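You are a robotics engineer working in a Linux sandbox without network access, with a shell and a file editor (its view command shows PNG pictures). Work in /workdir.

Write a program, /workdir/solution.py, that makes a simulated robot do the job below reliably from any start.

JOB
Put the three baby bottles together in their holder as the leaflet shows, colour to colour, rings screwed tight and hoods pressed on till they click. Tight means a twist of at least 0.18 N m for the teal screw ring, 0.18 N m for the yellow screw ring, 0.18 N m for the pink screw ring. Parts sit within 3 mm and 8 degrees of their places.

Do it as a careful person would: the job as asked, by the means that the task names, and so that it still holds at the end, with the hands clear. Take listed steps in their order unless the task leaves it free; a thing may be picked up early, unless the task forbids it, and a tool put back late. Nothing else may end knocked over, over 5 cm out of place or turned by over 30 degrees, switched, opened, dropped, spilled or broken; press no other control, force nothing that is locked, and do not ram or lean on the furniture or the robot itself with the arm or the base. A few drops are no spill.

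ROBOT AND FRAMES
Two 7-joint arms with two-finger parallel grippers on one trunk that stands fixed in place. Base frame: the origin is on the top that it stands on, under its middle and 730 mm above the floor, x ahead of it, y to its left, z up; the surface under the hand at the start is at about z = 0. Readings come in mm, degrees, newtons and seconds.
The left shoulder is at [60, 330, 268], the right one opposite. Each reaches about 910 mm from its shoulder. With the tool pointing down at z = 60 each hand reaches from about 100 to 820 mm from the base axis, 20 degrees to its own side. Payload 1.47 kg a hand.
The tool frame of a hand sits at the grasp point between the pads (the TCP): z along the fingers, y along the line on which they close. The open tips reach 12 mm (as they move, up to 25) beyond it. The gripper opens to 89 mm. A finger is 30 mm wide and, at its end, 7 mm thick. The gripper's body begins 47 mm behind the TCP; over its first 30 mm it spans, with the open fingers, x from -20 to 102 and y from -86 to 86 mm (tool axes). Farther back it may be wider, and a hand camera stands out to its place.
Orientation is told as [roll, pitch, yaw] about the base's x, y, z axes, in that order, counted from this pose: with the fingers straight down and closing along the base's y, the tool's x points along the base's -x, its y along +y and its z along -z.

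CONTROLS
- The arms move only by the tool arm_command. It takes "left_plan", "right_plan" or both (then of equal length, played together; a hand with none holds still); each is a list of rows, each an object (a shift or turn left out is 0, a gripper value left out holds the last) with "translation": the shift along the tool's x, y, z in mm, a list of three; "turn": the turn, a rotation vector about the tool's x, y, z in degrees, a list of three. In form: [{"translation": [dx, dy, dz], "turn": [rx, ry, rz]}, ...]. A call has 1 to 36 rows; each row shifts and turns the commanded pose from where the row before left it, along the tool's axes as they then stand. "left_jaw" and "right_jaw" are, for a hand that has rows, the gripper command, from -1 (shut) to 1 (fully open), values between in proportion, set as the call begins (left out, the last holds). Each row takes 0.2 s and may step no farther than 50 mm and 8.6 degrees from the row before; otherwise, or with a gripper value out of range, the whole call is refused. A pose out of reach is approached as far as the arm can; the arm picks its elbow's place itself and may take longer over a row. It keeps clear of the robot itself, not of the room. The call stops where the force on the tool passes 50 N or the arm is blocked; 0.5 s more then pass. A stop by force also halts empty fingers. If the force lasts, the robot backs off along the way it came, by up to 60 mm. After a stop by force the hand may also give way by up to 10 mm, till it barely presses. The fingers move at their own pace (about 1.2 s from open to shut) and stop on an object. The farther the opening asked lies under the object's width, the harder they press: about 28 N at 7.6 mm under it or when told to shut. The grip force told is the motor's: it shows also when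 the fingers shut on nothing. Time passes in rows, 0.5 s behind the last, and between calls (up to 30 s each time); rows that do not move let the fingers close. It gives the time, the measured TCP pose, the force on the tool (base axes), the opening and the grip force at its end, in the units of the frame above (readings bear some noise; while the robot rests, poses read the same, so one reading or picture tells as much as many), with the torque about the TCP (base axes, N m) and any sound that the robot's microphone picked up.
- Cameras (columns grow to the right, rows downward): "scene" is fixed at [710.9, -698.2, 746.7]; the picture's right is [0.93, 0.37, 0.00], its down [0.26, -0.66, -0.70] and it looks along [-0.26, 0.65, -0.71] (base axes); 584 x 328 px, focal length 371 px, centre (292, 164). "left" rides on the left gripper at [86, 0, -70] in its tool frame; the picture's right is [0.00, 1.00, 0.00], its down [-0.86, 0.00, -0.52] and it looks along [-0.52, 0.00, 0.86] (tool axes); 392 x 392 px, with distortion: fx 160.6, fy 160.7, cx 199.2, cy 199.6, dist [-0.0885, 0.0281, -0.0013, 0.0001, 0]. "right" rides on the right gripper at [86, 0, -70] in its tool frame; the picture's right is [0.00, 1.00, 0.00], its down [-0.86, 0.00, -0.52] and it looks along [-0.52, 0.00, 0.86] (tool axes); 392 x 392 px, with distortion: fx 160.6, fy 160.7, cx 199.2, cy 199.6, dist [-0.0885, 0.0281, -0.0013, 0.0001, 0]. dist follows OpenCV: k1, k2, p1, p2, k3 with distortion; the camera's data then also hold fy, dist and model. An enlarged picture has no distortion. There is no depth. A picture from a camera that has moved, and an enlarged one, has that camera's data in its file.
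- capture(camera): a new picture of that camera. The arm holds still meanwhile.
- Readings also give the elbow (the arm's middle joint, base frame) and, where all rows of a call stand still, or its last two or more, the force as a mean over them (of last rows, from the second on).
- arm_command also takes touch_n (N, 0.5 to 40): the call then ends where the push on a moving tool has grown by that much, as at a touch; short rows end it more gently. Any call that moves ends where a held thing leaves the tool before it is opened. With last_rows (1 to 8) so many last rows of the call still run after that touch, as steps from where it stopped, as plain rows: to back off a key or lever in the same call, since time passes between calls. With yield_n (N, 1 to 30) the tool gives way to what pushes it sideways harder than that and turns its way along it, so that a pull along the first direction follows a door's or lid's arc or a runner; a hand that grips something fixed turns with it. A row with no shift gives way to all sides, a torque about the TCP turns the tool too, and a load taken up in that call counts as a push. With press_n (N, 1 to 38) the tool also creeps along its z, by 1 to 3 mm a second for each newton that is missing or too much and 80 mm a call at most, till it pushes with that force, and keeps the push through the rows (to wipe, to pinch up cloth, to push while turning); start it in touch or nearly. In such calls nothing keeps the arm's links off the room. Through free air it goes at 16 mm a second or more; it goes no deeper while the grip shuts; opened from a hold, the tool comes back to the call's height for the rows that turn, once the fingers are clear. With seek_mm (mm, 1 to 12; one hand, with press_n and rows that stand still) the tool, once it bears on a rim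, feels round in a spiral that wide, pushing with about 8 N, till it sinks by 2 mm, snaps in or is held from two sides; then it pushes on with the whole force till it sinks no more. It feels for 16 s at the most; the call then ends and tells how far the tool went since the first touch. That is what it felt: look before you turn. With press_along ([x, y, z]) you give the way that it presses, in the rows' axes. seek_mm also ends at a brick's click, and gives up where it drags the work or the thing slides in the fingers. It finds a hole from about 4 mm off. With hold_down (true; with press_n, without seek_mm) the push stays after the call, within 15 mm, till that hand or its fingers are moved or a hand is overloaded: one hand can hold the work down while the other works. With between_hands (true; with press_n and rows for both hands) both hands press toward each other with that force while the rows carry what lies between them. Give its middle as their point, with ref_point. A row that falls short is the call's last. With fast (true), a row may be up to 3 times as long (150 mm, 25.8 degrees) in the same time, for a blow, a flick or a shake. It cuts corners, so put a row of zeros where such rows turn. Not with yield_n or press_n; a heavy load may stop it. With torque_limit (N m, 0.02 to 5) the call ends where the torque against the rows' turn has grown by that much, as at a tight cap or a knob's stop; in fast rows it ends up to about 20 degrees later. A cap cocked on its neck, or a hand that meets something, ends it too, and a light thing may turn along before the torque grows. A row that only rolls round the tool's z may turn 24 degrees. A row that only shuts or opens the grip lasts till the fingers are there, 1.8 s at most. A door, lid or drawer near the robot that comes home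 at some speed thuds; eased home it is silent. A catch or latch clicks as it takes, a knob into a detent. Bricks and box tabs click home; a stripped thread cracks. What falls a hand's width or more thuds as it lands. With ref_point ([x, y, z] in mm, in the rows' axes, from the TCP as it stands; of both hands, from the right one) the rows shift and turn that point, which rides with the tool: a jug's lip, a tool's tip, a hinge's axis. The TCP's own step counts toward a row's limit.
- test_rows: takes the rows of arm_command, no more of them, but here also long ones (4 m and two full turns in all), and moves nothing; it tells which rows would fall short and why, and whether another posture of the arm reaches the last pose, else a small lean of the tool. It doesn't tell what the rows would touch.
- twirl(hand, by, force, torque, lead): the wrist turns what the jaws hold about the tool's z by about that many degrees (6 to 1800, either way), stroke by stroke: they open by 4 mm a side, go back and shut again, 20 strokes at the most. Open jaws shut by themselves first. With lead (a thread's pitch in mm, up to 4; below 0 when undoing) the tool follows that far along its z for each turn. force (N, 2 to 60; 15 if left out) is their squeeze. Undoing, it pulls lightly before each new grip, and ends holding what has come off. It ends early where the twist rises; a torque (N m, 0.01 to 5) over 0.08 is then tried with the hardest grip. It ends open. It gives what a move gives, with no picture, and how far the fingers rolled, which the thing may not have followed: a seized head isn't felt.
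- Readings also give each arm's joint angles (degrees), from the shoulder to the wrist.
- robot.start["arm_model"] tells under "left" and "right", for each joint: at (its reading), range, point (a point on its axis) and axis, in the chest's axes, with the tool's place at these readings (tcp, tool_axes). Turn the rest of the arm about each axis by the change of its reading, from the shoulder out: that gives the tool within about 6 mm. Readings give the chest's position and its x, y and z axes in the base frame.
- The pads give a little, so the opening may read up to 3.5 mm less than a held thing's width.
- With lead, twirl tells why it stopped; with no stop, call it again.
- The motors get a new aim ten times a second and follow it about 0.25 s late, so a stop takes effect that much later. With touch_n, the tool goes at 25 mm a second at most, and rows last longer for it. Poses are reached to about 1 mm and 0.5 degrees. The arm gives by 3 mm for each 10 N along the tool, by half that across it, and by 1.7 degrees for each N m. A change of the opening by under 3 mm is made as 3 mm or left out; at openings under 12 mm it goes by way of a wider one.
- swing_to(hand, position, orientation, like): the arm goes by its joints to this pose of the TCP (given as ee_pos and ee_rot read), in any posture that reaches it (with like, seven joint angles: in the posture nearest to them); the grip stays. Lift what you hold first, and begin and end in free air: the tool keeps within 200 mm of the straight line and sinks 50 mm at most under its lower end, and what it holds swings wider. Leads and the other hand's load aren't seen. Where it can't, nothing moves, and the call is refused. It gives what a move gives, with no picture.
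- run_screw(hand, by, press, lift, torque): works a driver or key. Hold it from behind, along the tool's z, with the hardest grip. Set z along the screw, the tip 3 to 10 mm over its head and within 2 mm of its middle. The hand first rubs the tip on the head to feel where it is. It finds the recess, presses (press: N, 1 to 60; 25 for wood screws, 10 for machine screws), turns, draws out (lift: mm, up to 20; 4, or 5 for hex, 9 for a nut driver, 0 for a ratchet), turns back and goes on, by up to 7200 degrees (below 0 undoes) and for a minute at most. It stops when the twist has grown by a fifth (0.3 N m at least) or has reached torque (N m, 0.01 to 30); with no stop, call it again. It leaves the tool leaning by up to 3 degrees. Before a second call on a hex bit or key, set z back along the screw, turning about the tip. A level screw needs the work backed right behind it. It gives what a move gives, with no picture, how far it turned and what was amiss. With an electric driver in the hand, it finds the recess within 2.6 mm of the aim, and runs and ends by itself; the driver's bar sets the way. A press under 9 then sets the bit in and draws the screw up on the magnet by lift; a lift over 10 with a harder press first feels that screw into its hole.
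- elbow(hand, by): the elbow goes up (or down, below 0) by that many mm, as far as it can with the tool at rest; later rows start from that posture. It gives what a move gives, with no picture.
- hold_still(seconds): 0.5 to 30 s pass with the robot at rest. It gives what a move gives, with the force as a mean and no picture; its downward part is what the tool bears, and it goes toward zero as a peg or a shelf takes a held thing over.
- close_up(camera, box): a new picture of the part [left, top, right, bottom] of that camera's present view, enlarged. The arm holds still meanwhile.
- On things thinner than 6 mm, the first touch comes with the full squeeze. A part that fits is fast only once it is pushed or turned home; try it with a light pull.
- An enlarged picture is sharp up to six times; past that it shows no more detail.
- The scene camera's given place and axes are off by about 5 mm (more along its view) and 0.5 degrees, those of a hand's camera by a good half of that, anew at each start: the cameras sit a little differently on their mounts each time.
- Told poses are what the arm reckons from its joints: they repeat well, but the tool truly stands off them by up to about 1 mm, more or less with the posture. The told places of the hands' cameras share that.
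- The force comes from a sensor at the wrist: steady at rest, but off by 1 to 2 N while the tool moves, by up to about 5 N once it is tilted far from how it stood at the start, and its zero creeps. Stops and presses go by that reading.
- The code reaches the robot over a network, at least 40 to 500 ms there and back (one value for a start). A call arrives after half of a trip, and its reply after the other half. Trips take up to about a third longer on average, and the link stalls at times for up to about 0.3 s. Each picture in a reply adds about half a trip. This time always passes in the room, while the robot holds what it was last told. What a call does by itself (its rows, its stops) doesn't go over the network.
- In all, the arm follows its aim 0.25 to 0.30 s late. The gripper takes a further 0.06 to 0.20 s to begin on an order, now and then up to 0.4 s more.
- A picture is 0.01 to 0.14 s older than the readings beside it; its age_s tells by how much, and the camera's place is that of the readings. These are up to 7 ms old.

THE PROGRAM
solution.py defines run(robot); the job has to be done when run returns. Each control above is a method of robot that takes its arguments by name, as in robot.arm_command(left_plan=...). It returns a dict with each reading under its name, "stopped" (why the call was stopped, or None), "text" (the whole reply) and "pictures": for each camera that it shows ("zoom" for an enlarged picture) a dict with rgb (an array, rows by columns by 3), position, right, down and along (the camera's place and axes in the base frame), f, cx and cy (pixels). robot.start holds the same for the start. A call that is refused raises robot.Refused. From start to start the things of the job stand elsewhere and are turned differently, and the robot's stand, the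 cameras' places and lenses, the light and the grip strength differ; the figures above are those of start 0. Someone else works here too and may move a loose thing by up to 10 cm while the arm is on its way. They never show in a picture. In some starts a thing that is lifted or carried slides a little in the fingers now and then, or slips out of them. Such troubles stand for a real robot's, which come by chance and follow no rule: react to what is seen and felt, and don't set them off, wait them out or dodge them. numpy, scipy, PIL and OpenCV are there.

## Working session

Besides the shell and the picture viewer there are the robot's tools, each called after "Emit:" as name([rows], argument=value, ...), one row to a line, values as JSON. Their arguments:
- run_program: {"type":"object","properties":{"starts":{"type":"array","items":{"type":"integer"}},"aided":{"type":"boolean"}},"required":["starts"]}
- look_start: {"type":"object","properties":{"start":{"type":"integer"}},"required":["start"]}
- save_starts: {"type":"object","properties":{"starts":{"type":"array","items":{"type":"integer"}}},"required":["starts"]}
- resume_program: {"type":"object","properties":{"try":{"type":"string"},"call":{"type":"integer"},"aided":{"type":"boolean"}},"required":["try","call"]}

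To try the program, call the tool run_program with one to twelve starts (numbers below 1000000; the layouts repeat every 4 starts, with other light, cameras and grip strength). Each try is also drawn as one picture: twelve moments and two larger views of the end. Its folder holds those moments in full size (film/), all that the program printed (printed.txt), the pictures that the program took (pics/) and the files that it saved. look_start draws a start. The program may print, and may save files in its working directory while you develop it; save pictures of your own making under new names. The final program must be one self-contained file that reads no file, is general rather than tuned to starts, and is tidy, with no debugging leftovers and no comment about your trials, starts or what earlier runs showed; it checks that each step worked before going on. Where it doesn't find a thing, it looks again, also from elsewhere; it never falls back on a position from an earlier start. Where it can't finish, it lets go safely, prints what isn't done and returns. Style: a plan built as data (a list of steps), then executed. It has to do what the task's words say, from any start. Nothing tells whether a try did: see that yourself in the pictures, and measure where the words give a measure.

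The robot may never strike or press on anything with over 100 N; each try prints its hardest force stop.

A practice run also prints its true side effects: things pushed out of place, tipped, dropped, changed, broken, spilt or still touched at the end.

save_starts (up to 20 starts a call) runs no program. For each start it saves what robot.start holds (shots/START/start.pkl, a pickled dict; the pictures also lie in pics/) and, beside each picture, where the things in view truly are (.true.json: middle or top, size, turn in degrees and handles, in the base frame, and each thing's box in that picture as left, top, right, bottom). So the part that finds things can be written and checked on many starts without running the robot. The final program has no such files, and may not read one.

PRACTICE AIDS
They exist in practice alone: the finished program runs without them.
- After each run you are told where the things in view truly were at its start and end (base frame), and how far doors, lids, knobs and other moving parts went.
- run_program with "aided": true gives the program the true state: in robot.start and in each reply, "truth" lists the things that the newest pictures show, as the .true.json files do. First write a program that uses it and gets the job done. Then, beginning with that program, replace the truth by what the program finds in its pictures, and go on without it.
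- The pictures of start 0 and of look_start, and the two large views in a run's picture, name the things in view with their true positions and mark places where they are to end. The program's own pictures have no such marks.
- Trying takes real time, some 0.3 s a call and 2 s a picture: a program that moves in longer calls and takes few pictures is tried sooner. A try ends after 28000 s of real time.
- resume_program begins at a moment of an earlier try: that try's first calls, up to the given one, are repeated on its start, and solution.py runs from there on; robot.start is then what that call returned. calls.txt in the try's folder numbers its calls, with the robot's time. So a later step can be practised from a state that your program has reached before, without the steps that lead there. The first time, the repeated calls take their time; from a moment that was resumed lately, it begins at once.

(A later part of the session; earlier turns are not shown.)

```bash
cd /workdir; cat src/b_arm.py src/c_motion.py
```

```text
# ---------------------------------------------------------------- the robot's body

# Rows of balls that fill the links of an arm that points straight up:
# link, first and last middle (ahead, inward, up from the shoulder), radius, count.
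LINK_BALLS = [
    (0, (0, 0, -225), (0, 0, -60), 50, 5),
    (1, (0, -2, 0), (0, 45, 0), 49, 2),
    (2, (-19, 92, -19), (-19, 92, 122), 29, 6),
    (2, (19, 92, -19), (19, 92, 122), 29, 6),
    (2, (0, 72, 0), (0, 72, 104), 48, 4),
    (2, (0, 40, 104), (0, 0, 104), 47, 2),
    (2, (0, 0, 140), (0, 0, 200), 44, 3),
    (3, (5, 0, 230), (52, 0, 293), 47, 3),
    (4, (52, -35, 293), (52, -68, 293), 46, 2),
    (4, (25, -68, 320), (-25, -55, 365), 45, 3),
    (4, (-25, 0, 360), (-25, 0, 460), 45, 4),
    (5, (-25, 0, 490), (-25, -52, 555), 42, 3),
    (5, (-25, -56, 585), (-25, -52, 635), 41, 2),
    (6, (-25, -15, 635), (-25, 22, 635), 43, 2),
    (6, (-52, 14, 628), (-101, 0, 618), 44, 3),
    (6, (-70, 6, 655), (-70, 6, 655), 44, 1),
    (6, (-101, 0, 650), (-101, 0, 720), 43, 3),
]
MAST_BALLS = np.array([(-25, 0, 20, 55)] + [(-25, 0, z, 42) for z in range(70, 800, 45)], float)
FINGER_BALLS = 12


def hand_balls(opening):
    """Balls (x, y, z, radius) that fill a hand, in its tool frame; the fingers come first."""
    half = opening / 2
    balls = [(x, side * (half + 6), z, 8) for side in (1, -1) for x in (-8, 8) for z in (15, 3, -9)]
    for side in (1, -1):
        balls += [(0, side * (half + 9), -24, 13), (0, side * (half + 24), -38, 13),
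                  (0, side * (half + 39), -32 - 0.4 * opening, 11), (0, side * 54, -72, 12)]
    balls += [(0, side * y, z, r) for y, z, r in ((26, -70, 26), (26, -100, 30), (13, -130, 35))
              for side in (-1, 0, 1)]
    balls += [(-44, 0, -92, 21), (-44, 0, -109, 21), (92, 0, -82, 21), (70, 0, -100, 10), (50, 0, -113, 10)]
    return np.array(balls, float)


def gap_between(a, b):
    """Least gap between two sets of balls (..., count, 4); leading dimensions broadcast."""
    squares = (a[..., :3] ** 2).sum(-1)[..., None] + (b[..., :3] ** 2).sum(-1)[..., None, :]
    squares -= 2 * a[..., :3] @ np.swapaxes(b[..., :3], -1, -2)
    return (np.sqrt(np.maximum(squares, 0)) - a[..., 3, None] - b[..., None, :, 3]).min((-1, -2))


class Arm:
    """Kinematics and bulk of one arm; every method takes many postures at once."""

    def __init__(self, start, hand):
        model = start["arm_model"][hand]
        origin, chest = np.array(start["chest position"]), np.array(start["chest axes"]).T
        self.mirror = -1 if hand == "left" else 1
        self.limits = np.array(model["range"]) + [6, -6]
        self.points = np.array(model["point"]) @ chest.T + origin
        self.axes = unit(np.array(model["axis"]) @ chest.T)
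        turns, shifts = (each[0] for each in self.frames(-np.array([model["at"]])))
        self.points = np.einsum("kij,kj->ki", turns[:7], self.points) + shifts[:7]
        self.axes = np.einsum("kij,kj->ki", turns[:7], self.axes)
        self.tcp = turns[7] @ (chest @ model["tcp"] + origin) + shifts[7]
        self.tool = turns[7] @ chest @ np.array(model["tool_axes"]).T
        self.shoulder = self.points[1]
        rows = [(link, *(self.shoulder + chest @ (middle * [1, self.mirror, 1])), radius)
                for link, first, last, radius, count in LINK_BALLS for middle in np.linspace(first, last, count)]
        self.link_of, self.link_balls = np.array(rows)[:, 0].astype(int), np.array(rows)[:, 1:]

    def frames(self, postures):
        turns, shifts = [np.tile(np.eye(3), (len(postures), 1, 1))], [np.zeros((len(postures), 3))]
        for point, axis, angles in zip(self.points, self.axes, postures.T):
            turn = spin(axis, angles)
            shifts.append(shifts[-1] + np.einsum("nij,nj->ni", turns[-1], point - turn @ point))
            turns.append(turns[-1] @ turn)
        return np.stack(turns, 1), np.stack(shifts, 1)

    def pose(self, posture):
        turns, shifts = self.frames(posture[None])
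        return turns[0, 7] @ self.tcp + shifts[0, 7], turns[0, 7] @ self.tool

    def solve(self, position, axes, postures, keep_first=False, rounds=25):
        """Moves the postures the least way to the poses; also tells which of them got there."""
        postures = np.array(postures, float)
        for _ in range(rounds):
            turns, shifts = self.frames(postures)
            tcp = turns[:, 7] @ self.tcp + shifts[:, 7]
            twist = Rotation.from_matrix(axes @ np.swapaxes(turns[:, 7] @ self.tool, 1, 2)).as_rotvec()
            error = np.concatenate([(position - tcp) / 300, twist], 1)
            joint_axes = np.einsum("nkij,kj->nki", turns[:, :7], self.axes)
            joint_points = np.einsum("nkij,kj->nki", turns[:, :7], self.points) + shifts[:, :7]
            effect = np.concatenate([np.cross(joint_axes, tcp[:, None] - joint_points) / 300, joint_axes], 2)
            effect[:, 0] *= not keep_first
            step = effect @ np.linalg.solve(np.swapaxes(effect, 1, 2) @ effect + 1e-3 * np.eye(6), error[..., None])
            step = step[..., 0] / np.maximum(1, np.abs(step).max(1) / 0.4)
            postures = np.clip(postures + np.degrees(step), *self.limits.T)
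        return postures, np.linalg.norm(error, axis=1) < 0.002

    def reach(self, positions, axes):
        """Elbow-up postures for the poses, with the first joint set in steps; and the pose of each."""
        firsts = np.arange(-100.0, 121.0, 10.0)
        index = np.repeat(np.arange(len(positions)), len(firsts))
        positions, axes, firsts = positions[index], axes[index], np.resize(firsts, len(index))
        bearing = azimuth(positions - 200 * axes[:, :, 2] - self.shoulder)
        seeds = np.tile([0.0, 15.0, 0.0, 100.0, 0.0, 70.0, 0.0], (len(index), 1))
        seeds[:, 0], seeds[:, 2] = firsts, self.mirror * bearing - firsts
        seeds[:, 6] = -self.mirror * wrap(azimuth(axes[:, :, 1]) + 90 - bearing)
        near = np.abs(seeds[:, 2]) < 75
        if not near.any():
            return seeds[near], index[near]
        postures, reached = self.solve(positions[near], axes[near], seeds[near], keep_first=True)
        reached &= (np.abs(postures[:, 2]) < 80) & (postures[:, 3] > 35) & (postures[:, 5] > 12)
        return postures[reached], index[near][reached]

    def balls(self, postures, hand):
        """Balls of the links and of the hand (given in the tool frame), in these postures."""
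        turns, shifts = self.frames(postures)
        links = np.einsum("nkij,kj->nki", turns[:, self.link_of], self.link_balls[:, :3]) + shifts[:, self.link_of]
        held = np.einsum("nij,kj->nki", turns[:, 7], hand[:, :3] @ self.tool.T + self.tcp) + shifts[:, 7:]
        return tuple(np.concatenate([middles, np.broadcast_to(radii[:, None], (*middles.shape[:2], 1))], 2)
                     for middles, radii in ((links, self.link_balls[:, 3]), (held, hand[:, 3])))


class Bench:
    """What is known to stand on the table."""

    def __init__(self):
        self.parts = []
        self.stands = []
        self.leaflet = None

    def find(self, kind, colour):
        """The part of this kind that belongs to the bottle of this colour, if there is one yet."""
        return next((part for part in self.parts if (part.kind, part.colour) == (kind, colour)), None)

    def columns(self, ignore=()):
        """Upright cylinders (x, y, radius, top) that cover the things."""
        rows = [(x, y, 11.0, 55.0) for x, y in self.stands]
        for part in self.parts:
            if part not in ignore:
                kind, rise = KINDS[part.kind], abs(part.axis[2])
                middle, spread = part.foot + part.axis * kind.height / 2, np.sqrt(max(0.0, 1 - rise ** 2))
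                rows.append((*middle[:2], kind.radius + spread * kind.height / 2,
                             middle[2] + rise * kind.height / 2 + spread * kind.radius))
        return np.array(rows or [(0.0, 0.0, 0.0, 0.0)])

    def top_near(self, a, b, within, ignore=()):
        """Height of the tallest thing that stands near the line from a to b."""
        columns = self.columns(ignore)
        along, offsets = (b - a)[:2], columns[:, :2] - a[:2]
        share = np.clip(offsets @ along / max(along @ along, 1.0), 0, 1)
        near = np.linalg.norm(offsets - share[:, None] * along, axis=1) < within + columns[:, 2]
        return columns[near, 3].max(initial=BOARD_TOP)

    def gap_to_things(self, balls, ignore=()):
        columns = self.columns(ignore)
        beside = np.hypot(balls[..., 0, None] - columns[:, 0], balls[..., 1, None] - columns[:, 1]) - columns[:, 2]
        above = balls[..., 2, None] - columns[:, 3]
        return (np.hypot(np.maximum(beside, 0), np.maximum(above, 0)) - balls[..., 3, None]).min((-1, -2))

    def gap_to_leaflet(self, balls):
        if self.leaflet is None:
            return np.full(len(balls), np.inf)
        middle, axes = leaflet_frame(self.leaflet)
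        beyond = np.abs((balls[..., :3] - middle) @ axes) - [LEAFLET_WIDTH / 2, LEAFLET_LENGTH / 2, 2.0]
        return (np.linalg.norm(np.maximum(beyond, 0), axis=-1) - balls[..., 3]).min(-1)


# ---------------------------------------------------------------- moving

# A way to do something with a hand: the poses that it passes and its posture at each.
Way = namedtuple("Way", "hand poses postures merit")
# A part in the jaws, with its foot and axis in the tool frame.
Hold = namedtuple("Hold", "part foot axis")

ENOUGH_ROOM = 22.0


def hold_of(part, pose):
    """How a part lies in jaws that shut on it in this pose; they centre it between them."""
    position, axes = pose
    return Hold(part, axes.T @ (part.foot - position) * [1, 0, 1], axes.T @ part.axis)


class Hands:
    """Commands the arms, and keeps them clear of the things, the leaflet and each other."""

    def __init__(self, robot, bench):
        self.robot, self.bench, self.reading = robot, bench, robot.start
        self.arms = {hand: Arm(robot.start, hand) for hand in HANDS}
        self.aim = {hand: self.pose(hand) for hand in HANDS}
        self.holds = dict.fromkeys(HANDS)
        self.sounds = []

    def pose(self, hand):
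        return np.array(self.reading[f"{hand}_ee_pos"], float), axes_of(self.reading[f"{hand}_ee_rot"])

    def posture(self, hand):
        return np.array(self.reading[f"{hand}_joint angles"], float)

    def opening(self, hand):
        return self.reading[f"{hand}_grip_width"]

    def force(self, hand):
        return np.array(self.reading[f"{hand}_wrist_force"], float)

    def moment(self, hand):
        return np.array(self.reading[f"{hand}_moment"], float)

    @staticmethod
    def other(hand):
        return HANDS[1 - HANDS.index(hand)]

    # Commands.

    def take_reading(self, reply):
        self.reading = reply
        if reply.get("heard"):
            self.sounds.append(str(reply["heard"]))
        return reply["stopped"]

    def move(self, hand, poses, opening=None, touch=None, step=45.0, turn=8.0, rest=0):
        """Straight through the poses; None in place of a pose waits for a row. Tells whether it touched."""
        rows, (position, axes) = [], self.aim[hand]
        for pose in list(poses) + [None] * rest:
            target, target_axes = pose or (position, axes)
            twist = Rotation.from_matrix(axes.T @ target_axes).as_rotvec(degrees=True)
            most = turn if np.hypot(*twist[:2]) < 0.02 else 8.0
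            count = int(max(1, np.ceil(np.linalg.norm(target - position) / step),
                            np.ceil(np.linalg.norm(twist) / most - 1e-6)))
            shift, twist = (target - position) / count, twist / count
            for _ in range(count):
                row = {"translation": (axes.T @ shift).tolist(), "turn": twist.tolist()}
                position, axes = position + shift, axes @ Rotation.from_rotvec(twist, degrees=True).as_matrix()
                rows.append((row, (position, axes)))
        options = {} if touch is None else {"touch_n": touch}
        if opening is not None:
            options[f"{hand}_jaw"] = float(np.clip(opening / 44.5 - 1, -1, 1))
        for first in range(0, len(rows), 36):
            batch = rows[first:first + 36]
            stopped = self.take_reading(self.robot.arm_command(**{f"{hand}_plan": [row for row, _ in batch]}, **options))
            if stopped or "out of reach" in self.reading["text"]:
                self.aim[hand] = self.pose(hand)
                if stopped and "as much as was asked" in stopped:
                    return True
                raise Trouble(f"the {hand} hand stopped: {stopped or 'out of reach'}")
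            self.aim[hand] = batch[-1][1]
        return False

    def grip(self, hand, opening):
        self.move(hand, [None], opening)

    def shifted(self, hand, shift):
        position, axes = self.aim[hand]
        return position + shift, axes

    def settle(self, hand, pose, within, tries=3):
        """Corrects the level position of a free hand until it reads within that distance of the pose."""
        for _ in range(tries):
            error = (pose[0] - self.pose(hand)[0]) * [1, 1, 0]
            if np.linalg.norm(error) < within:
                break
            self.move(hand, [self.shifted(hand, error if np.linalg.norm(error) > 1.2 else 0.7 * error)])

    def rise(self, hand, height, opening=None):
        """Straight up, unless the hand is that high already."""
        if height > self.aim[hand][0][2] + 1:
            self.move(hand, [self.shifted(hand, UP * (height - self.aim[hand][0][2]))], opening)

    def swing(self, hand, posture, pose=None):
        position, axes = pose or self.arms[hand].pose(posture)
        try:
            stopped = self.take_reading(self.robot.swing_to(
                hand=hand, position=position.tolist(), orientation=rpy_of(axes).tolist(), like=posture.tolist()))
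        except self.robot.Refused as refusal:
            raise Trouble(f"the {hand} arm found no way: {refusal}") from None
        self.aim[hand] = self.pose(hand) if stopped else (position, axes)
        if stopped:
            raise Trouble(f"the {hand} hand stopped: {stopped}")

    # Room.

    def bulk(self, hand, opening=None, hold=None):
        """Balls of a hand and of what it holds, in its tool frame."""
        hold = hold or self.holds[hand]
        balls = hand_balls(self.opening(hand) if opening is None else opening)
        if hold is None:
            return balls
        kind = KINDS[hold.part.kind]
        around = np.cross(hold.axis, unit(np.cross(hold.axis, [0.3, 1.0, 0.0])))
        rim = spin(hold.axis, np.arange(0, 360, 60)) @ around * (kind.radius - 9)
        middles = [hold.foot + hold.axis * h + rim for h in np.linspace(8, kind.height - 8, int(kind.height // 20) + 1)]
        return np.vstack([balls, np.pad(np.vstack(middles), ((0, 0), (0, 1)), constant_values=10.0)])

    def body(self, hand, postures=None, bulk=None):
        postures = self.posture(hand)[None] if postures is None else postures
        return np.concatenate(self.arms[hand].balls(postures, self.bulk(hand) if bulk is None else bulk), 1)

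    def room(self, hand, postures, bulk, ignore=(), others=None, spare=0.0):
        """For each posture, by how much its tightest gap passes the margin for such a gap."""
        arm = self.arms[hand]
        links, held = arm.balls(postures, bulk)
        moving = np.concatenate([links[:, arm.link_of > 0], held], 1)
        outer = np.concatenate([links[:, arm.link_of > 4], held], 1)
        solid = np.concatenate([links[:, arm.link_of > 2], held[:, FINGER_BALLS:len(hand_balls(0))]], 1)
        ignore = [*ignore, *(hold.part for hold in self.holds.values() if hold)]
        others = self.body(self.other(hand))[0] if others is None else others
        return np.min([
            self.bench.gap_to_things(outer, ignore) - 3 - spare,
            self.bench.gap_to_leaflet(moving) - 10,
            (solid[..., 2] - solid[..., 3]).min(1) - BOARD_TOP - 6,
            (held[..., 2] - held[..., 3]).min(1) - (BOARD_TOP + spare if spare else -ENOUGH_ROOM),
            gap_between(moving, MAST_BALLS) - 10,
            gap_between(moving, others) - 15,
            gap_between(outer, links[:, arm.link_of < 3]) - 20,
        ], 0)

    def swing_room(self, hand, postures):
        """Gap between shoulder and leaflet, if a swing ends with the first joint somewhat off the one asked."""
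        arm, gaps = self.arms[hand], []
        off = np.outer(4 + 26 / (1 + np.abs(postures[:, 1]) / 1.5), [1, 0, -1, 0, 0, 0, 0])
        for share in (-1, -0.5, 0.5, 1):
            links, _ = arm.balls(postures + share * off, np.zeros((1, 4)))
            gaps.append(self.bench.gap_to_leaflet(links[:, (arm.link_of == 1) | (arm.link_of == 2)]))
        return np.min(gaps, 0)

    def base_of(self, hand):
        arm = self.arms[hand]
        return arm.link_balls[arm.link_of == 0]

    def ways(self, hand, choices, bulk, ignore=(), origin=None, bonus=None):
        """Ranks the choices, each a list of poses to pass in straight moves, with all their postures.

        Of the other arm only the base counts here, because the rest of it can be moved away.
        """
        arm = self.arms[hand]
        positions = np.array([[pose[0] for pose in poses] for poses in choices])
        axes = np.array([[pose[1] for pose in poses] for poses in choices])
        postures, index = arm.reach(positions[:, 0], axes[:, 0])
        chain, room = [], self.swing_room(hand, postures) if len(index) else np.zeros(0)
        for k in range(positions.shape[1]):
            if k and len(index):
                postures, reached = arm.solve(positions[index, k], axes[index, k], postures, rounds=10)
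                room[~reached | (postures[:, 3] < 30)] = -np.inf
            if len(index):
                room = np.minimum(room, self.room(hand, postures, bulk, ignore, self.base_of(self.other(hand))))
            chain = [each[room > 0] for each in chain + [postures]]
            postures, index, room = chain[-1], index[room > 0], room[room > 0]
        chain = np.stack(chain, 1)
        origin = self.posture(hand) if origin is None else origin
        merit = (np.minimum(room, ENOUGH_ROOM) + 0.05 * np.minimum(room, 60)
                 - 0.03 * np.abs(chain[:, 0] - origin).max(1) - 0.04 * np.abs(chain[:, :, 2]).max(1)
                 - 0.3 * np.maximum(np.abs(chain[:, :, 6]).max(1) - 130, 0)
                 - 0.3 * np.maximum(50 - chain[:, :, 3].min(1), 0))
        if bonus is not None:
            merit += np.asarray(bonus)[index]
        return [Way(hand, choices[index[i]], chain[i], merit[i]) for i in np.argsort(-merit)]

    # Routes.

    @staticmethod
    def between(a, b):
        return np.linspace(a, b, int(np.abs(b - a).max() / 2.5) + 2)

    def route(self, hand, goal, others=None):
        """Postures to swing through, the last being the goal; None if there is no free route."""
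        arm, start, bulk = self.arms[hand], self.posture(hand), self.bulk(hand)
        ends = self.room(hand, np.array([start, goal]), bulk, others=others, spare=10.0)
        least = min(4.0, ends.min() - 3.0)

        def free(a, b):
            return self.room(hand, self.between(a, b), bulk, others=others, spare=10.0).min() > least

        def raised(posture, height):
            position, axes = arm.pose(posture)
            if position[2] > height - 10:
                return posture
            higher, reached = arm.solve(np.r_[position[:2], height], axes, posture[None], keep_first=True)
            return higher[0] if reached[0] and self.swing_room(hand, higher)[0] > 0 else posture

        if free(start, goal):
            return [goal]
        for height in (170, 220, 280, 350, 430):
            first, last = raised(start, height), raised(goal, height)
            for stops in ([first], [last], [first, last]):
                path = [start] + [stop for stop in stops if stop is not start and stop is not goal] + [goal]
                if len(path) > 2 and all(free(a, b) for a, b in zip(path, path[1:])):
                    return path[1:]
        random = np.random.default_rng(0)
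        for height in (280, 430):
            first, last = raised(start, height), raised(goal, height)
            scatter = random.normal(size=(300, 7)) * [35, 25, 35, 25, 15, 20, 50]
            detours = np.clip((first + last) / 2 + scatter, *arm.limits.T)
            detours = detours[(self.room(hand, detours, bulk, others=others, spare=10.0) > 10)
                              & (self.swing_room(hand, detours) > 10)]
            lengths = np.linalg.norm(detours - first, axis=1) + np.linalg.norm(detours - last, axis=1)
            for detour in detours[np.argsort(lengths)[:50]]:
                path = [start, detour, goal]
                if not free(start, detour):
                    path.insert(1, first)
                if not free(detour, goal):
                    path.insert(-1, last)
                if all(free(a, b) for a, b in zip(path, path[1:])):
                    return path[1:]
        return None

    def follow(self, hand, route, pose=None):
        for posture in route[:-1]:
            self.swing(hand, posture)
        self.swing(hand, route[-1], pose)

    def go(self, hand, posture, pose=None):
        """Goes to a posture while the other arm stays where it is."""
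        route = self.route(hand, posture)
        if route is None:
            raise Trouble(f"the {hand} arm has no free way")
        self.follow(hand, route, pose)

    def stand_aside(self, hand, swept):
        """Takes an arm away from the balls that the other arm is about to sweep, if it is near them."""
        if gap_between(self.body(hand)[0, len(self.base_of(hand)):], swept) > 45:
            return
        rests = np.array([(first, lean, bearing - first, bend, 0, 180 - bend - lean, self.posture(hand)[6])
                          for first in range(-120, 100, 15) for bearing in range(-100, 31, 20)
                          for lean, bend in ((12, 85), (-20, 110)) if abs(bearing - first) < 130], float)
        rests[:, 6] = np.clip(rests[:, 6], -100, 100)
        bodies = self.body(hand, rests)[:, len(self.base_of(hand)):]
        away = np.array([gap_between(body, swept) for body in bodies])
        room = np.minimum(self.room(hand, rests, self.bulk(hand), spare=10.0), self.swing_room(hand, rests))
        merit = (np.minimum(away, 45) + 0.2 * np.minimum(away, 200) + np.minimum(room, ENOUGH_ROOM)
                 - 0.1 * np.abs(rests - self.posture(hand)).max(1) - 0.06 * np.abs(rests[:, 2]))
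        for i in np.argsort(-merit)[:12]:
            route = self.route(hand, rests[i]) if room[i] > 0 and away[i] > 15 else None
            if route:
                return self.follow(hand, route)
        raise Trouble(f"the {hand} arm has no place to stand aside")

    def begin(self, ways, bulk=None):
        """Goes to the first pose of the best of the ways that can be got to; gives that way."""
        for way in ways[:8]:
            hand, other = way.hand, self.other(way.hand)
            route = self.route(hand, way.postures[0], self.base_of(other))
            if route is None:
                continue
            path = [self.posture(hand), *route, *way.postures[1:]]
            passed = np.vstack([self.between(a, b)[::-4] for a, b in zip(path, path[1:])])
            self.stand_aside(other, self.body(hand, passed, bulk).reshape(-1, 4))
            self.follow(hand, route, way.poses[0])
            return way
        raise Trouble("no free way was found")
```

```bash
cd /workdir; cat src/d_view.py src/d_find.py
```

```text
# ---------------------------------------------------------------- what things look like

# Half sections of the round things, from the underside round the outside to the top and down
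# inside: radius, height, the hue of the face that follows, and whether the corner shows as a line.
SECTIONS = {
    "hole": [(44, -34, None, None), (44, 0, "white", None), (32.6, 0, "own", True), (27, 0, "other", True),
             (27, -28, "other", False), (0, -28, None, None), (0, -34, None, None)],
    "bottle": [(0, 0, "white", False), (24, 0, "white", False), (25.8, 3.7, "white", False),
               (26.2, 36.3, "own", True), (26.2, 70, "white", True), (25.1, 75.8, "white", False),
               (23.1, 80.8, "white", False), (18.8, 85, "white", False), (20, 87, "white", False),
               (20.1, 95.7, "white", True), (17, 95.7, "white", True), (17, 4, "white", False), (0, 4, None, None)],
    "vent": [(0, 0, "own", False), (4.9, 0, "own", False), (4.9, 52, "own", False), (13, 52, "own", False),
             (16.3, 60, "own", False), (20.2, 60, "own", False), (20.2, 64, "own", True), (9.5, 64, "own", False),
             (9.5, 67, "own", False), (2.8, 67, None, True), (2.8, 60, None, None), (0, 60, None, None)],
    "nipple": [(0, 14, "own", None), (12, 0, "own", False), (20.2, 0, "own", False), (20.3, 3, "own", False),
               (15.4, 3, "own", False), (15.4, 12, "own", False), (12.1, 19.8, "own", False), (6.3, 25, "own", False),
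               (5.1, 30, "own", False), (5.7, 35, "own", False), (4, 39, "own", False), (0, 39, None, None)],
    "ring": [(21, 0, "own", True), (26.2, 0, "own", False), (26.2, 12.3, "own", True), (23.7, 12.3, "own", False),
             (23.8, 20.3, "own", True), (15.8, 21, None, True), (16, 18, None, False), (21, 18, None, None)],
    "hood": [(24.5, 0, "own", True), (26.8, 0, "own", False), (26.7, 8, "own", False), (26.2, 38, "own", False),
             (25.3, 43, "own", False), (23, 46, "own", False), (15, 48, "own", False), (0, 48, None, None),
             (0, 46, "own", None), (24, 42, "own", None)],
}
SECTION_CELL = 0.25

# Points on a thing, in its own frame: its edges with their directions; patches of its faces with
# their hues and their sizes as seen; and points that show just outside its outline.
Sketch = namedtuple("Sketch", "edges tangents patches hues sizes halo")


@cache
def section_mask(kind):
    mask = np.zeros((600, 200), np.uint8)
    corners = np.array([corner[:2] for corner in SECTIONS[kind]], float) + [0, 40]
    cv2.fillPoly(mask, [np.round(corners / SECTION_CELL).astype(np.int32)], 1)
    return cv2.erode(mask, np.ones((3, 3))) > 0


def behind_part(kind, points, eye):
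    """Which points (in a part's frame) the part hides from the eye."""
    rays, mask = unit(eye - points), section_mask(kind)
    nearest = (([0, 0, KINDS[kind].height / 2] - points) * rays).sum(1)
    steps = np.maximum(nearest - 55, 0.8)[:, None] + np.arange(0, 110, 1.3)
    passed = points[:, None] + steps[..., None] * rays[:, None]
    rows = np.clip((passed[..., 2] + 40) / SECTION_CELL + 0.5, 0, 599).astype(int)
    columns = np.clip(np.hypot(passed[..., 0], passed[..., 1]) / SECTION_CELL + 0.5, 0, 199).astype(int)
    return mask[rows, columns].any(1)


def exposed(part, points):
    """The stem of a standing vent is inside its stand or its bottle."""
    return (points[:, 2] > 50) | (part.kind != "vent" or part.held or not part.upright)


def behind_balls(balls, points, eye):
    lengths = np.linalg.norm(points - eye, axis=1)
    offsets = balls[:, :3] - eye
    along = np.clip(unit(points - eye) @ offsets.T, 0, None)
    misses = (offsets ** 2).sum(1) - along ** 2
    return ((misses < balls[:, 3] ** 2) & (along > 0) & (along < lengths[:, None] + 0.5 * balls[:, 3])).any(1)


def sketch_of(kind, eye, spacing):
    """What the eye (in the part's frame) sees of a part that stands alone."""
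    section = SECTIONS[kind]
    corners = np.array([corner[:2] for corner in section], float)
    sides = np.roll(corners, -1, 0) - corners
    normals = unit(sides[:, ::-1] * [1, -1])
    bearing, away = azimuth(eye), max(np.hypot(eye[0], eye[1]), 1e-6)

    def around(flat, angles):
        return flat[..., :1] * level(angles) + flat[..., 1:] * UP

    def facing(k, angles):
        return ((eye - around(corners[k], angles)) * around(normals[k], angles)).sum(-1)

    def circle(radius, step):
        count = int(2 * np.pi * radius / step) + 5
        return bearing + (np.arange(count) + 0.5) * 360 / count

    edges, tangents, outline, patches, hues, sizes = [], [], [], [], [], []
    for k, (radius, _, hue, lined) in enumerate(section):
        angles = circle(radius, spacing)
        before, after = facing(k - 1, angles) > 0, facing(k, angles) > 0
        shown = ((before != after) | (before & (lined is True))) & (radius > 0) & (lined is not None)
        edges.append(around(corners[k], angles[shown]))
        tangents.append(level(angles[shown] + 90))
        outline.append((before != after)[shown])
        if hue is None:
            continue
        length = np.linalg.norm(sides[k])
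        grazing = (normals[k] @ (corners[k] - [0, eye[2]])) / (normals[k, 0] * away + 1e-9)
        count = round(length / spacing)
        for sign in (1, -1) if abs(grazing) < 1 and count else ():
            angle = np.full(count, bearing + sign * np.degrees(np.arccos(grazing)))
            edges.append(around(corners[k] + np.outer((np.arange(count) + 0.5) / count, sides[k]), angle))
            tangents.append(around(sides[k] / length, angle))
            outline.append(np.ones(count, bool))
        count = int(length / 7) + 1
        for share in (np.arange(count) + 0.5) / count:
            middle = corners[k] + share * sides[k]
            angles = circle(middle[0], 8.0)
            size = facing(k, angles) / np.linalg.norm(eye) * length / count * 2 * np.pi * middle[0] / len(angles)
            patches.append(around(middle, angles[size > 3]))
            sizes.append(size[size > 3])
            hues += [hue] * len(sizes[-1])
    edges, tangents, outline, patches, sizes = map(np.concatenate, (edges, tangents, outline, patches, sizes))
    seen, lit = ~behind_part(kind, edges, eye), ~behind_part(kind, patches, eye)
    rim = edges[seen & outline]
    aside = 4 * unit(np.cross(tangents[seen & outline], eye - rim))
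    halo = np.vstack([rim + aside, rim - aside])
    halo = halo[~behind_part(kind, halo - 50 * unit(eye - halo), eye)]
    return Sketch(edges[seen], tangents[seen], patches[lit], np.array(hues)[lit], sizes[lit], halo)


# ---------------------------------------------------------------- cameras

def tint_of(rgb):
    """The colour that white things have in a picture."""
    tint, pixels = np.array([1.06, 1.0, 0.9]), cv2.blur(rgb, (3, 3)).reshape(-1, 3) + 1.0
    for paleness in (0.2, 0.12):
        balanced = pixels / tint
        pale = pixels[(np.ptp(balanced, axis=1) < paleness * balanced.max(1)) & (balanced.min(1) > 110) & (pixels.max(1) < 245)]
        if len(pale) > 500:
            tint = np.median(pale / pale[:, 1:2], 0)
    return tint


class View:
    """A picture with the camera that took it; axes has the camera's right, down and along as columns.

    Balls (of the robot) and others (parts) are what may stand in the way of a thing.
    """

    def __init__(self, picture, tint):
        self.colours = cv2.GaussianBlur((picture["rgb"] / tint).astype(np.float32), (0, 0), 0.8)
        self.position = np.array(picture["position"], float)
        self.axes = Rotation.from_matrix(np.transpose([picture[name] for name in ("right", "down", "along")])).as_matrix()
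        self.focal = np.array([picture["f"], picture.get("fy", picture["f"])])
        self.centre = np.array([picture["cx"], picture["cy"]])
        self.distortion = np.array(picture.get("dist", np.zeros(5)), float)
        self.size = np.array(self.colours.shape[1::-1])
        self.balls, self.others = np.zeros((0, 4)), []

    @cached_property
    def hues(self):
        """For each hue, how surely each pixel has it."""
        angle, saturation, value = cv2.split(cv2.cvtColor(self.colours, cv2.COLOR_RGB2HSV))
        chroma = saturation * value

        def near(middle, half):
            return ramp(np.abs(wrap(angle - middle)), 1.7 * half, half)

        pale = max(70.0, 0.46 * np.percentile(value, 95))
        warm = ramp(saturation, 0.15, 0.3) * ramp(chroma, 12, 26)
        return {"teal": near(176, 16) * ramp(saturation, 0.15, 0.35) * ramp(chroma, 12, 24),
                "pink": near(346, 16) * ramp(saturation, 0.1, 0.25) * ramp(chroma, 14, 28),
                "blue": near(214, 10) * ramp(saturation, 0.25, 0.42) * ramp(chroma, 28, 46),
                "yellow": near(47, 10) * warm * ramp(saturation * angle, 22, 33),
                "tan": near(41, 9) * warm * ramp(saturation, 1.0, 0.8),
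                "warm": near(38, 16) * warm,
                "slate": near(220, 35) * ramp(value, 15, 25) * ramp(value, 1.3 * pale, pale) * ramp(saturation, 0.0, 0.06),
                "white": ramp(saturation, 0.28, 0.15) * ramp(value, 0.85 * pale, 1.15 * pale)}

    def corrected(self, error):
        """The same picture, with the camera shifted and turned in its own axes."""
        view = copy(self)
        view.position = self.position + self.axes @ error[:3]
        view.axes = self.axes @ Rotation.from_rotvec(error[3:], degrees=True).as_matrix()
        return view

    def without(self, *parts):
        """The same view, in which these parts hide nothing."""
        view = copy(self)
        view.hues, view.others = self.hues, [other for other in self.others if other not in parts]
        return view

    def project(self, points):
        """Pixel coordinates of points; those far off the camera's axis land outside the picture."""
        local = (points - self.position) @ self.axes
        depth = np.maximum(local[..., 2:], 0.3 * np.hypot(local[..., :1], local[..., 1:2]) + 1e-6)
        flat = local[..., :2] / depth
        if self.distortion.any():
            k1, k2, p1, p2, k3 = self.distortion
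            square = (flat ** 2).sum(-1, keepdims=True)
            flat = flat * (1 + square * (k1 + square * (k2 + square * k3)) + 2 * flat @ [[p2], [p1]]) + square * [p2, p1]
        return self.centre + self.focal * flat

    def scale(self, points):
        """Pixels to a millimetre at these points."""
        return self.focal[0] / np.maximum((points - self.position) @ self.axes[:, 2], 20.0)

    def contains(self, pixels):
        return ((pixels > 1) & (pixels < self.size - 1)).all(-1)

    def shows(self, points):
        """Which points are in the picture, hidden neither by the robot nor by a part."""
        shown = self.contains(self.project(points)) & ~behind_balls(self.balls, points, self.position)
        for other in self.others:
            near = shown & behind_balls(np.r_[other.middle, 56.0][None], points, self.position)
            if near.any():
                shown[near] = ~behind_part(other.kind, other.to_own(points[near]), other.to_own(self.position))
        return shown

    @staticmethod
    def sample(image, pixels):
        flat = (pixels.reshape(-1, pixels.shape[-2], 2) - 0.5).astype(np.float32)
        values = cv2.remap(image, flat, None, cv2.INTER_LINEAR, borderMode=cv2.BORDER_REPLICATE)
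        return values.reshape(pixels.shape[:-1] + image.shape[2:])

    def edges_across(self, pixels, normals, reach):
        """Edges on lines across these pixels: their distances in pixels, and their strengths from 0 to 1."""
        steps = np.arange(-np.ceil(reach) - 2, np.ceil(reach) + 3)
        along = normals[:, None, ::-1] * [1, -1]
        lines = pixels[:, None] + steps[:, None] * normals[:, None]
        colours = sum(self.sample(self.colours, lines + shift * along) for shift in (-1.2, 0, 1.2)) / 3
        slope = np.linalg.norm(colours[:, 2:] - colours[:, :-2], axis=2)
        slope /= np.linalg.norm(colours[:, 1:-1], axis=2) + 80
        before, here, after = slope[:, :-2], slope[:, 1:-1], slope[:, 2:]
        peak = (here > before) & (here >= after)
        between = np.where(peak, (before - after) / np.minimum(2 * (before - 2 * here + after), -1e-9), 0)
        return steps[2:-2] + between, peak * here ** 2 / (here ** 2 + EDGE_CONTRAST ** 2)


# ---------------------------------------------------------------- fitting models to edges

EDGE_CONTRAST = 0.07

# Edge points and their directions in a body's frame, and a function that gives, for any value
# of the unknowns, the view, and the body's origin and axes.
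Outline = namedtuple("Outline", "points tangents placing")


def outline_of(view, part, placing):
    sketch = sketch_of(part.kind, part.to_own(view.position), 2.0)
    shown = view.shows(part.to_base(sketch.edges)) & exposed(part, sketch.edges)
    return Outline(sketch.edges[shown], sketch.tangents[shown], placing)


def align(outlines_at, spread, reaches):
    """Finds the unknowns that lay the outlines on edges of the pictures.

    They start at zero and are believed to lie within spread of it. Each round looks for edges
    within one of the reaches (mm). Also gives the share of the outlines that has found an edge.
    """
    spread, unknowns, support = np.array(spread, float), np.zeros(len(spread)), 0.0
    for reach in reaches:
        groups = []
        for points, tangents, placing in outlines_at(unknowns):
            def pixels_at(values, shift=0.0):
                view, origin, axes = placing(values)
                return view.project(origin + (points + shift) @ axes.T)
            if len(points):
                view, origin, axes = placing(unknowns)
                pixels, scale = pixels_at(unknowns), view.scale(origin + points @ axes.T)[:, None]
                normals = unit((pixels_at(unknowns, 0.1 * tangents) - pixels)[:, ::-1] * [1, -1])
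                effect = np.stack([((pixels_at(unknowns + 0.01 * step) - pixels) * normals).sum(1) * 100
                                   for step in np.eye(len(spread))], 1)
                distances, strengths = view.edges_across(pixels, normals, 1.5 * reach * np.median(scale) + 1)
                groups.append((effect / scale, distances / scale, strengths, 0.7 / scale))
        if not groups:
            return unknowns, 0.0
        change = np.zeros(len(spread))
        for width in reach * np.array([0.6, 0.6, 0.45, 0.45, 0.35, 0.35, 0.25, 0.25, 0.25]):
            matrix, vector, found = np.diag(spread ** -2), -unknowns / spread ** 2, []
            for effect, distances, strengths, finest in groups:
                widths = np.maximum(width, finest)
                shares = strengths * np.exp(-0.5 * ((distances - (effect @ change)[:, None]) / widths) ** 2)
                total = shares.sum(1)
                weights = total / (total + 0.25) / (widths[:, 0] ** 2 + 1.0)
                matrix += (effect.T * weights) @ effect
                vector += (effect.T * weights) @ ((shares * distances).sum(1) / (total + 1e-9))
                found.append(shares.max(1))
            change = np.linalg.solve(matrix, vector)
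        unknowns, support = unknowns + change, np.concatenate(found).mean()
    return unknowns, support
# ---------------------------------------------------------------- finding things in a picture

# By how much the axis of a part that lies on its side points upward.
LYING = {"bottle": 0.0, "vent": 14.3, "nipple": -24.5, "ring": 0.0, "hood": 0.0}
TABLE_X, TABLE_Y = np.arange(-100.0, 950.0, 5.0), np.arange(-750.0, 750.0, 5.0)
GOOD_HUES, GOOD_EDGES = 0.4, 0.35

# A pose that a part may have, and how well the picture bears it out.
Match = namedtuple("Match", "merit part")


def square(half, step):
    """Level shifts."""
    steps = np.arange(-(half // step), half // step + 1) * step
    return lattice(steps, steps, [0.0])


def rate(view, part, shifts):
    """How well the hues agree with the part after each shift, up to 1; and how much of it shows."""
    sketch = sketch_of(part.kind, part.to_own(view.position), 5.0)
    sizes = sketch.sizes * exposed(part, sketch.patches)
    patches, halo = part.to_base(sketch.patches), part.to_base(sketch.halo[exposed(part, sketch.halo)])
    whole, sizes = sizes.sum(), sizes * view.shows(patches)

    def share(hue, points, weights=None):
        if not len(points):
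            return np.zeros(len(shifts))
        return np.average(view.sample(view.hues[hue], view.project(points + shifts[:, None])), 1, weights)

    fits, weights = [np.zeros(len(shifts))], [1e-6]
    for name in ("own", "white"):
        chosen = (sketch.hues == name) & (sizes > 0)
        fits.append(share(part.hue if name == "own" else name, patches[chosen], sizes[chosen]))
        weights.append(np.sqrt(sizes[chosen].sum()) * (3 if name == "own" and part.kind == "hole" else 1))
    halo = patches[(sketch.hues == "other") & (sizes > 0)] if part.kind == "hole" else halo[view.shows(halo)]
    spill = share("warm" if part.hue == "tan" else part.hue, halo)
    if part.kind == "bottle" and part.stage == LOOSE:
        spill += 0.5 * share("white", halo)
    shown = sizes.sum() / whole
    return (np.average(fits, 0, weights) - spill) * min(1.0, shown / 0.5), shown


def slide(view, part, shifts):
    """The part, shifted to where its hues agree best."""
    merits, _ = rate(view, part, shifts)
    return Match(merits.max(), replace(part, foot=part.foot + shifts[merits.argmax()]))


def snap(view, part, spread, axes=np.eye(3)):
    """The part, moved onto the edges in the picture.

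    Spread tells how far it may shift along the axes, turn about them and (in percent) flatten along the second.
    """
    def moved(values):
        turn = Rotation.from_rotvec(axes @ values[3:6], degrees=True).as_matrix()
        flatten = np.eye(3) + np.outer(axes[:, 1], axes[:, 1]) * values[6] / 100
        return replace(part, foot=part.middle + axes @ values[:3] + turn @ (part.foot - part.middle),
                       axis=turn @ part.axis, squeeze=flatten @ part.squeeze)

    def placing(values):
        there = moved(values)
        return view, there.foot, there.frame

    finest = max(0.8, 1.5 / view.scale(part.middle))
    values, support = align(lambda values: [outline_of(view, moved(values), placing)],
                            np.maximum(spread, 1e-3), (2.5 + finest, 1.8 * finest, finest))
    return Match(support, moved(values))


def best(matches):
    return max(matches, key=lambda match: match.merit)


def resting(part, axis, spot):
    """A loose part that rests on the board with this axis, with its middle over the spot."""
    corners = np.array([corner[:2] for corner in SECTIONS[part.kind]])
    lowest = (corners @ [-np.hypot(*axis[:2]), axis[2]]).min()
    foot = (spot - axis * KINDS[part.kind].height / 2) * [1, 1, 0] + UP * (BOARD_TOP - lowest)
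    return replace(part, foot=foot, axis=axis, stage=LOOSE, held=False, squeeze=np.eye(3))


def fallen(part):
    """The part lying on its side in every direction, and upside down."""
    rise = np.radians(LYING[part.kind])
    axes = [*(level(np.arange(0.0, 360.0, 20.0)) * np.cos(rise) + UP * np.sin(rise)), -UP]
    return [resting(part, axis, part.middle) for axis in axes]


def table_grid(view, height):
    ground = lattice(TABLE_X, TABLE_Y, [height]).reshape(len(TABLE_X), -1, 3)
    return ground, view.project(ground)


def find_board(view):
    """Corners of the dark board that the parts are laid out on."""
    ground, pixels = table_grid(view, BOARD_TOP)
    dark = (view.sample(view.hues["slate"], pixels) * view.contains(pixels) > 0.5).astype(np.uint8)
    _, labels = cv2.connectedComponents(cv2.morphologyEx(dark, cv2.MORPH_OPEN, np.ones((5, 5))))
    largest = labels == np.bincount(labels.ravel(), labels.ravel() > 0).argmax()
    return cv2.boxPoints(cv2.minAreaRect(ground[largest][:, :2].astype(np.float32)))


def inside(corners, point):
    """How far a point lies inside an outline; below zero it is outside."""
    return cv2.pointPolygonTest(corners, (float(point[0]), float(point[1])), True)


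def blots(view, hue, board, count=16):
    """Rays through the most striking patches of a hue that are about as large as a part; those on the board first."""
    ground, pixels = table_grid(view, 35.0)
    here = view.sample(view.hues[hue], pixels)
    contrast = cv2.GaussianBlur(here, (0, 0), 2.2) * ramp(cv2.blur(here, (25, 25)), 0.9, 0.3) * view.contains(pixels)
    peaks = (contrast == cv2.dilate(contrast, np.ones((7, 7)))) & (contrast > 0.05)
    spots = ground[peaks]
    merits = contrast[peaks] + [inside(board, spot) > 0 for spot in spots]
    spots = spots[np.argsort(-merits)]
    return spots[view.shows(spots + 60 * unit(view.position - spots))][:count] - view.position


def on_ray(view, part, ray):
    """The part at the height that it has, with its coloured bulk on the ray."""
    bulk = part.foot + part.axis * {"bottle": 53.0, "vent": 60.0, "nipple": 14.0}.get(part.kind, KINDS[part.kind].height / 2)
    return replace(part, foot=part.foot + view.position + ray * (bulk[2] - view.position[2]) / ray[2] - bulk)


def scan(view, wanted, poses_of, board):
    """Looks all over the picture for the wanted parts, in the poses given for each; maps parts to what was found."""
    rays = [(hue, ray) for hue in {part.hue for part in wanted} for ray in blots(view, hue, board)]
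    known, merits = {}, np.zeros((len(wanted), len(rays)))
    for row, part in enumerate(wanted):
        for column, (hue, ray) in enumerate(rays):
            key = part.kind, part.stage, column
            if hue == part.hue and key not in known:
                shifts = square(0.85 * KINDS[part.kind].radius, 5.5)
                match = best(slide(view, on_ray(view, pose, ray), shifts) for pose in poses_of(part))
                if match.merit > GOOD_HUES / 2:
                    match = slide(view, match.part, square(6, 2.0))
                    support = snap(view, match.part, (2, 2, 0, 0, 0, 0, 0)).merit
                    match = Match(0.7 * match.merit + 0.5 * support - 0.2 * (inside(board, match.part.middle) < 0), match.part)
                known[key] = match
            merits[row, column] = known[key].merit if hue == part.hue else 0.0
    while True:
        found = {(row, column): known[wanted[row].kind, wanted[row].stage, column]
                 for row, column in zip(*linear_sum_assignment(np.maximum(merits, GOOD_HUES), maximize=True))
                 if merits[row, column] > GOOD_HUES}
        clashes = [min(a, b, key=merits.__getitem__) for a, b in combinations(found, 2)
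                   if same_spot(view, found[a].part, found[b].part)]
        if not clashes:
            return {wanted[row]: match for (row, _), match in found.items()}
        merits[clashes[0]] = 0.0


def same_spot(view, a, b):
    rays = unit([a.middle - view.position, b.middle - view.position])
    return np.linalg.norm(rays[0] - rays[1]) * np.linalg.norm(a.middle - view.position) < 28


def find_leaflet(view):
    """Place of the large white sheet that leans on the table, and how well the picture bears it out."""
    paper = view.hues["white"].copy()
    for middle, radius in zip(view.project(view.balls[:, :3]), view.balls[:, 3] * view.scale(view.balls[:, :3])):
        cv2.circle(paper, np.clip(middle, -5000, 5000).astype(int).tolist(), int(radius * 1.1), 0.35, -1)
    half = np.array([LEAFLET_WIDTH / 2, LEAFLET_LENGTH / 2, 0.0])
    steps = np.linspace(-0.9, 0.9, 8)
    border = np.vstack([lattice(steps, [-1, 1], [0]), lattice([-1, 1], steps, [0])])
    outward = np.trunc(border)
    place, merit = np.array([350.0, 0.0, 0.0]), 0.0
    for counts, step in (((14, 22, 10), (25, 25, 12)), ((4, 4, 4), (10, 10, 4)), ((4, 4, 4), (3, 3, 1.2))):
        places = place + lattice(*(np.arange(-count, count + 1) for count in counts)) * step
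        blurred = cv2.GaussianBlur(paper, (0, 0), 0.4 * step[0] * view.scale(leaflet_frame(place)[0]) + 0.5)
        middles, axes = leaflet_frame(places)
        inner, outer = (view.sample(blurred, view.project(middles[:, None] + points @ np.swapaxes(axes, 1, 2))).mean(1)
                        for points in (np.vstack([border * half * 0.5, border * half - outward * (step[0] + 4)]),
                                       border * half + outward * (step[0] + 4)))
        merits = (inner - outer) * (((view.position - middles) * axes[..., 2]).sum(1) > 0)
        place, merit = places[merits.argmax()], merits.max()

    def outlines(values):
        steps = np.linspace(-0.97, 0.97, 40)
        border = np.vstack([lattice(steps, [-1, 1], [0]), lattice([-1, 1], steps, [0])])
        middle, axes = leaflet_frame(place + values)
        shown = view.shows(middle + border * half @ axes.T)
        return [Outline((border * half)[shown], np.abs(np.trunc(border))[shown][:, [1, 0, 2]],
                        lambda values: (view, *leaflet_frame(place + values)))]

    return place + align(outlines, (6, 6, 2), (6, 3))[0], merit
```

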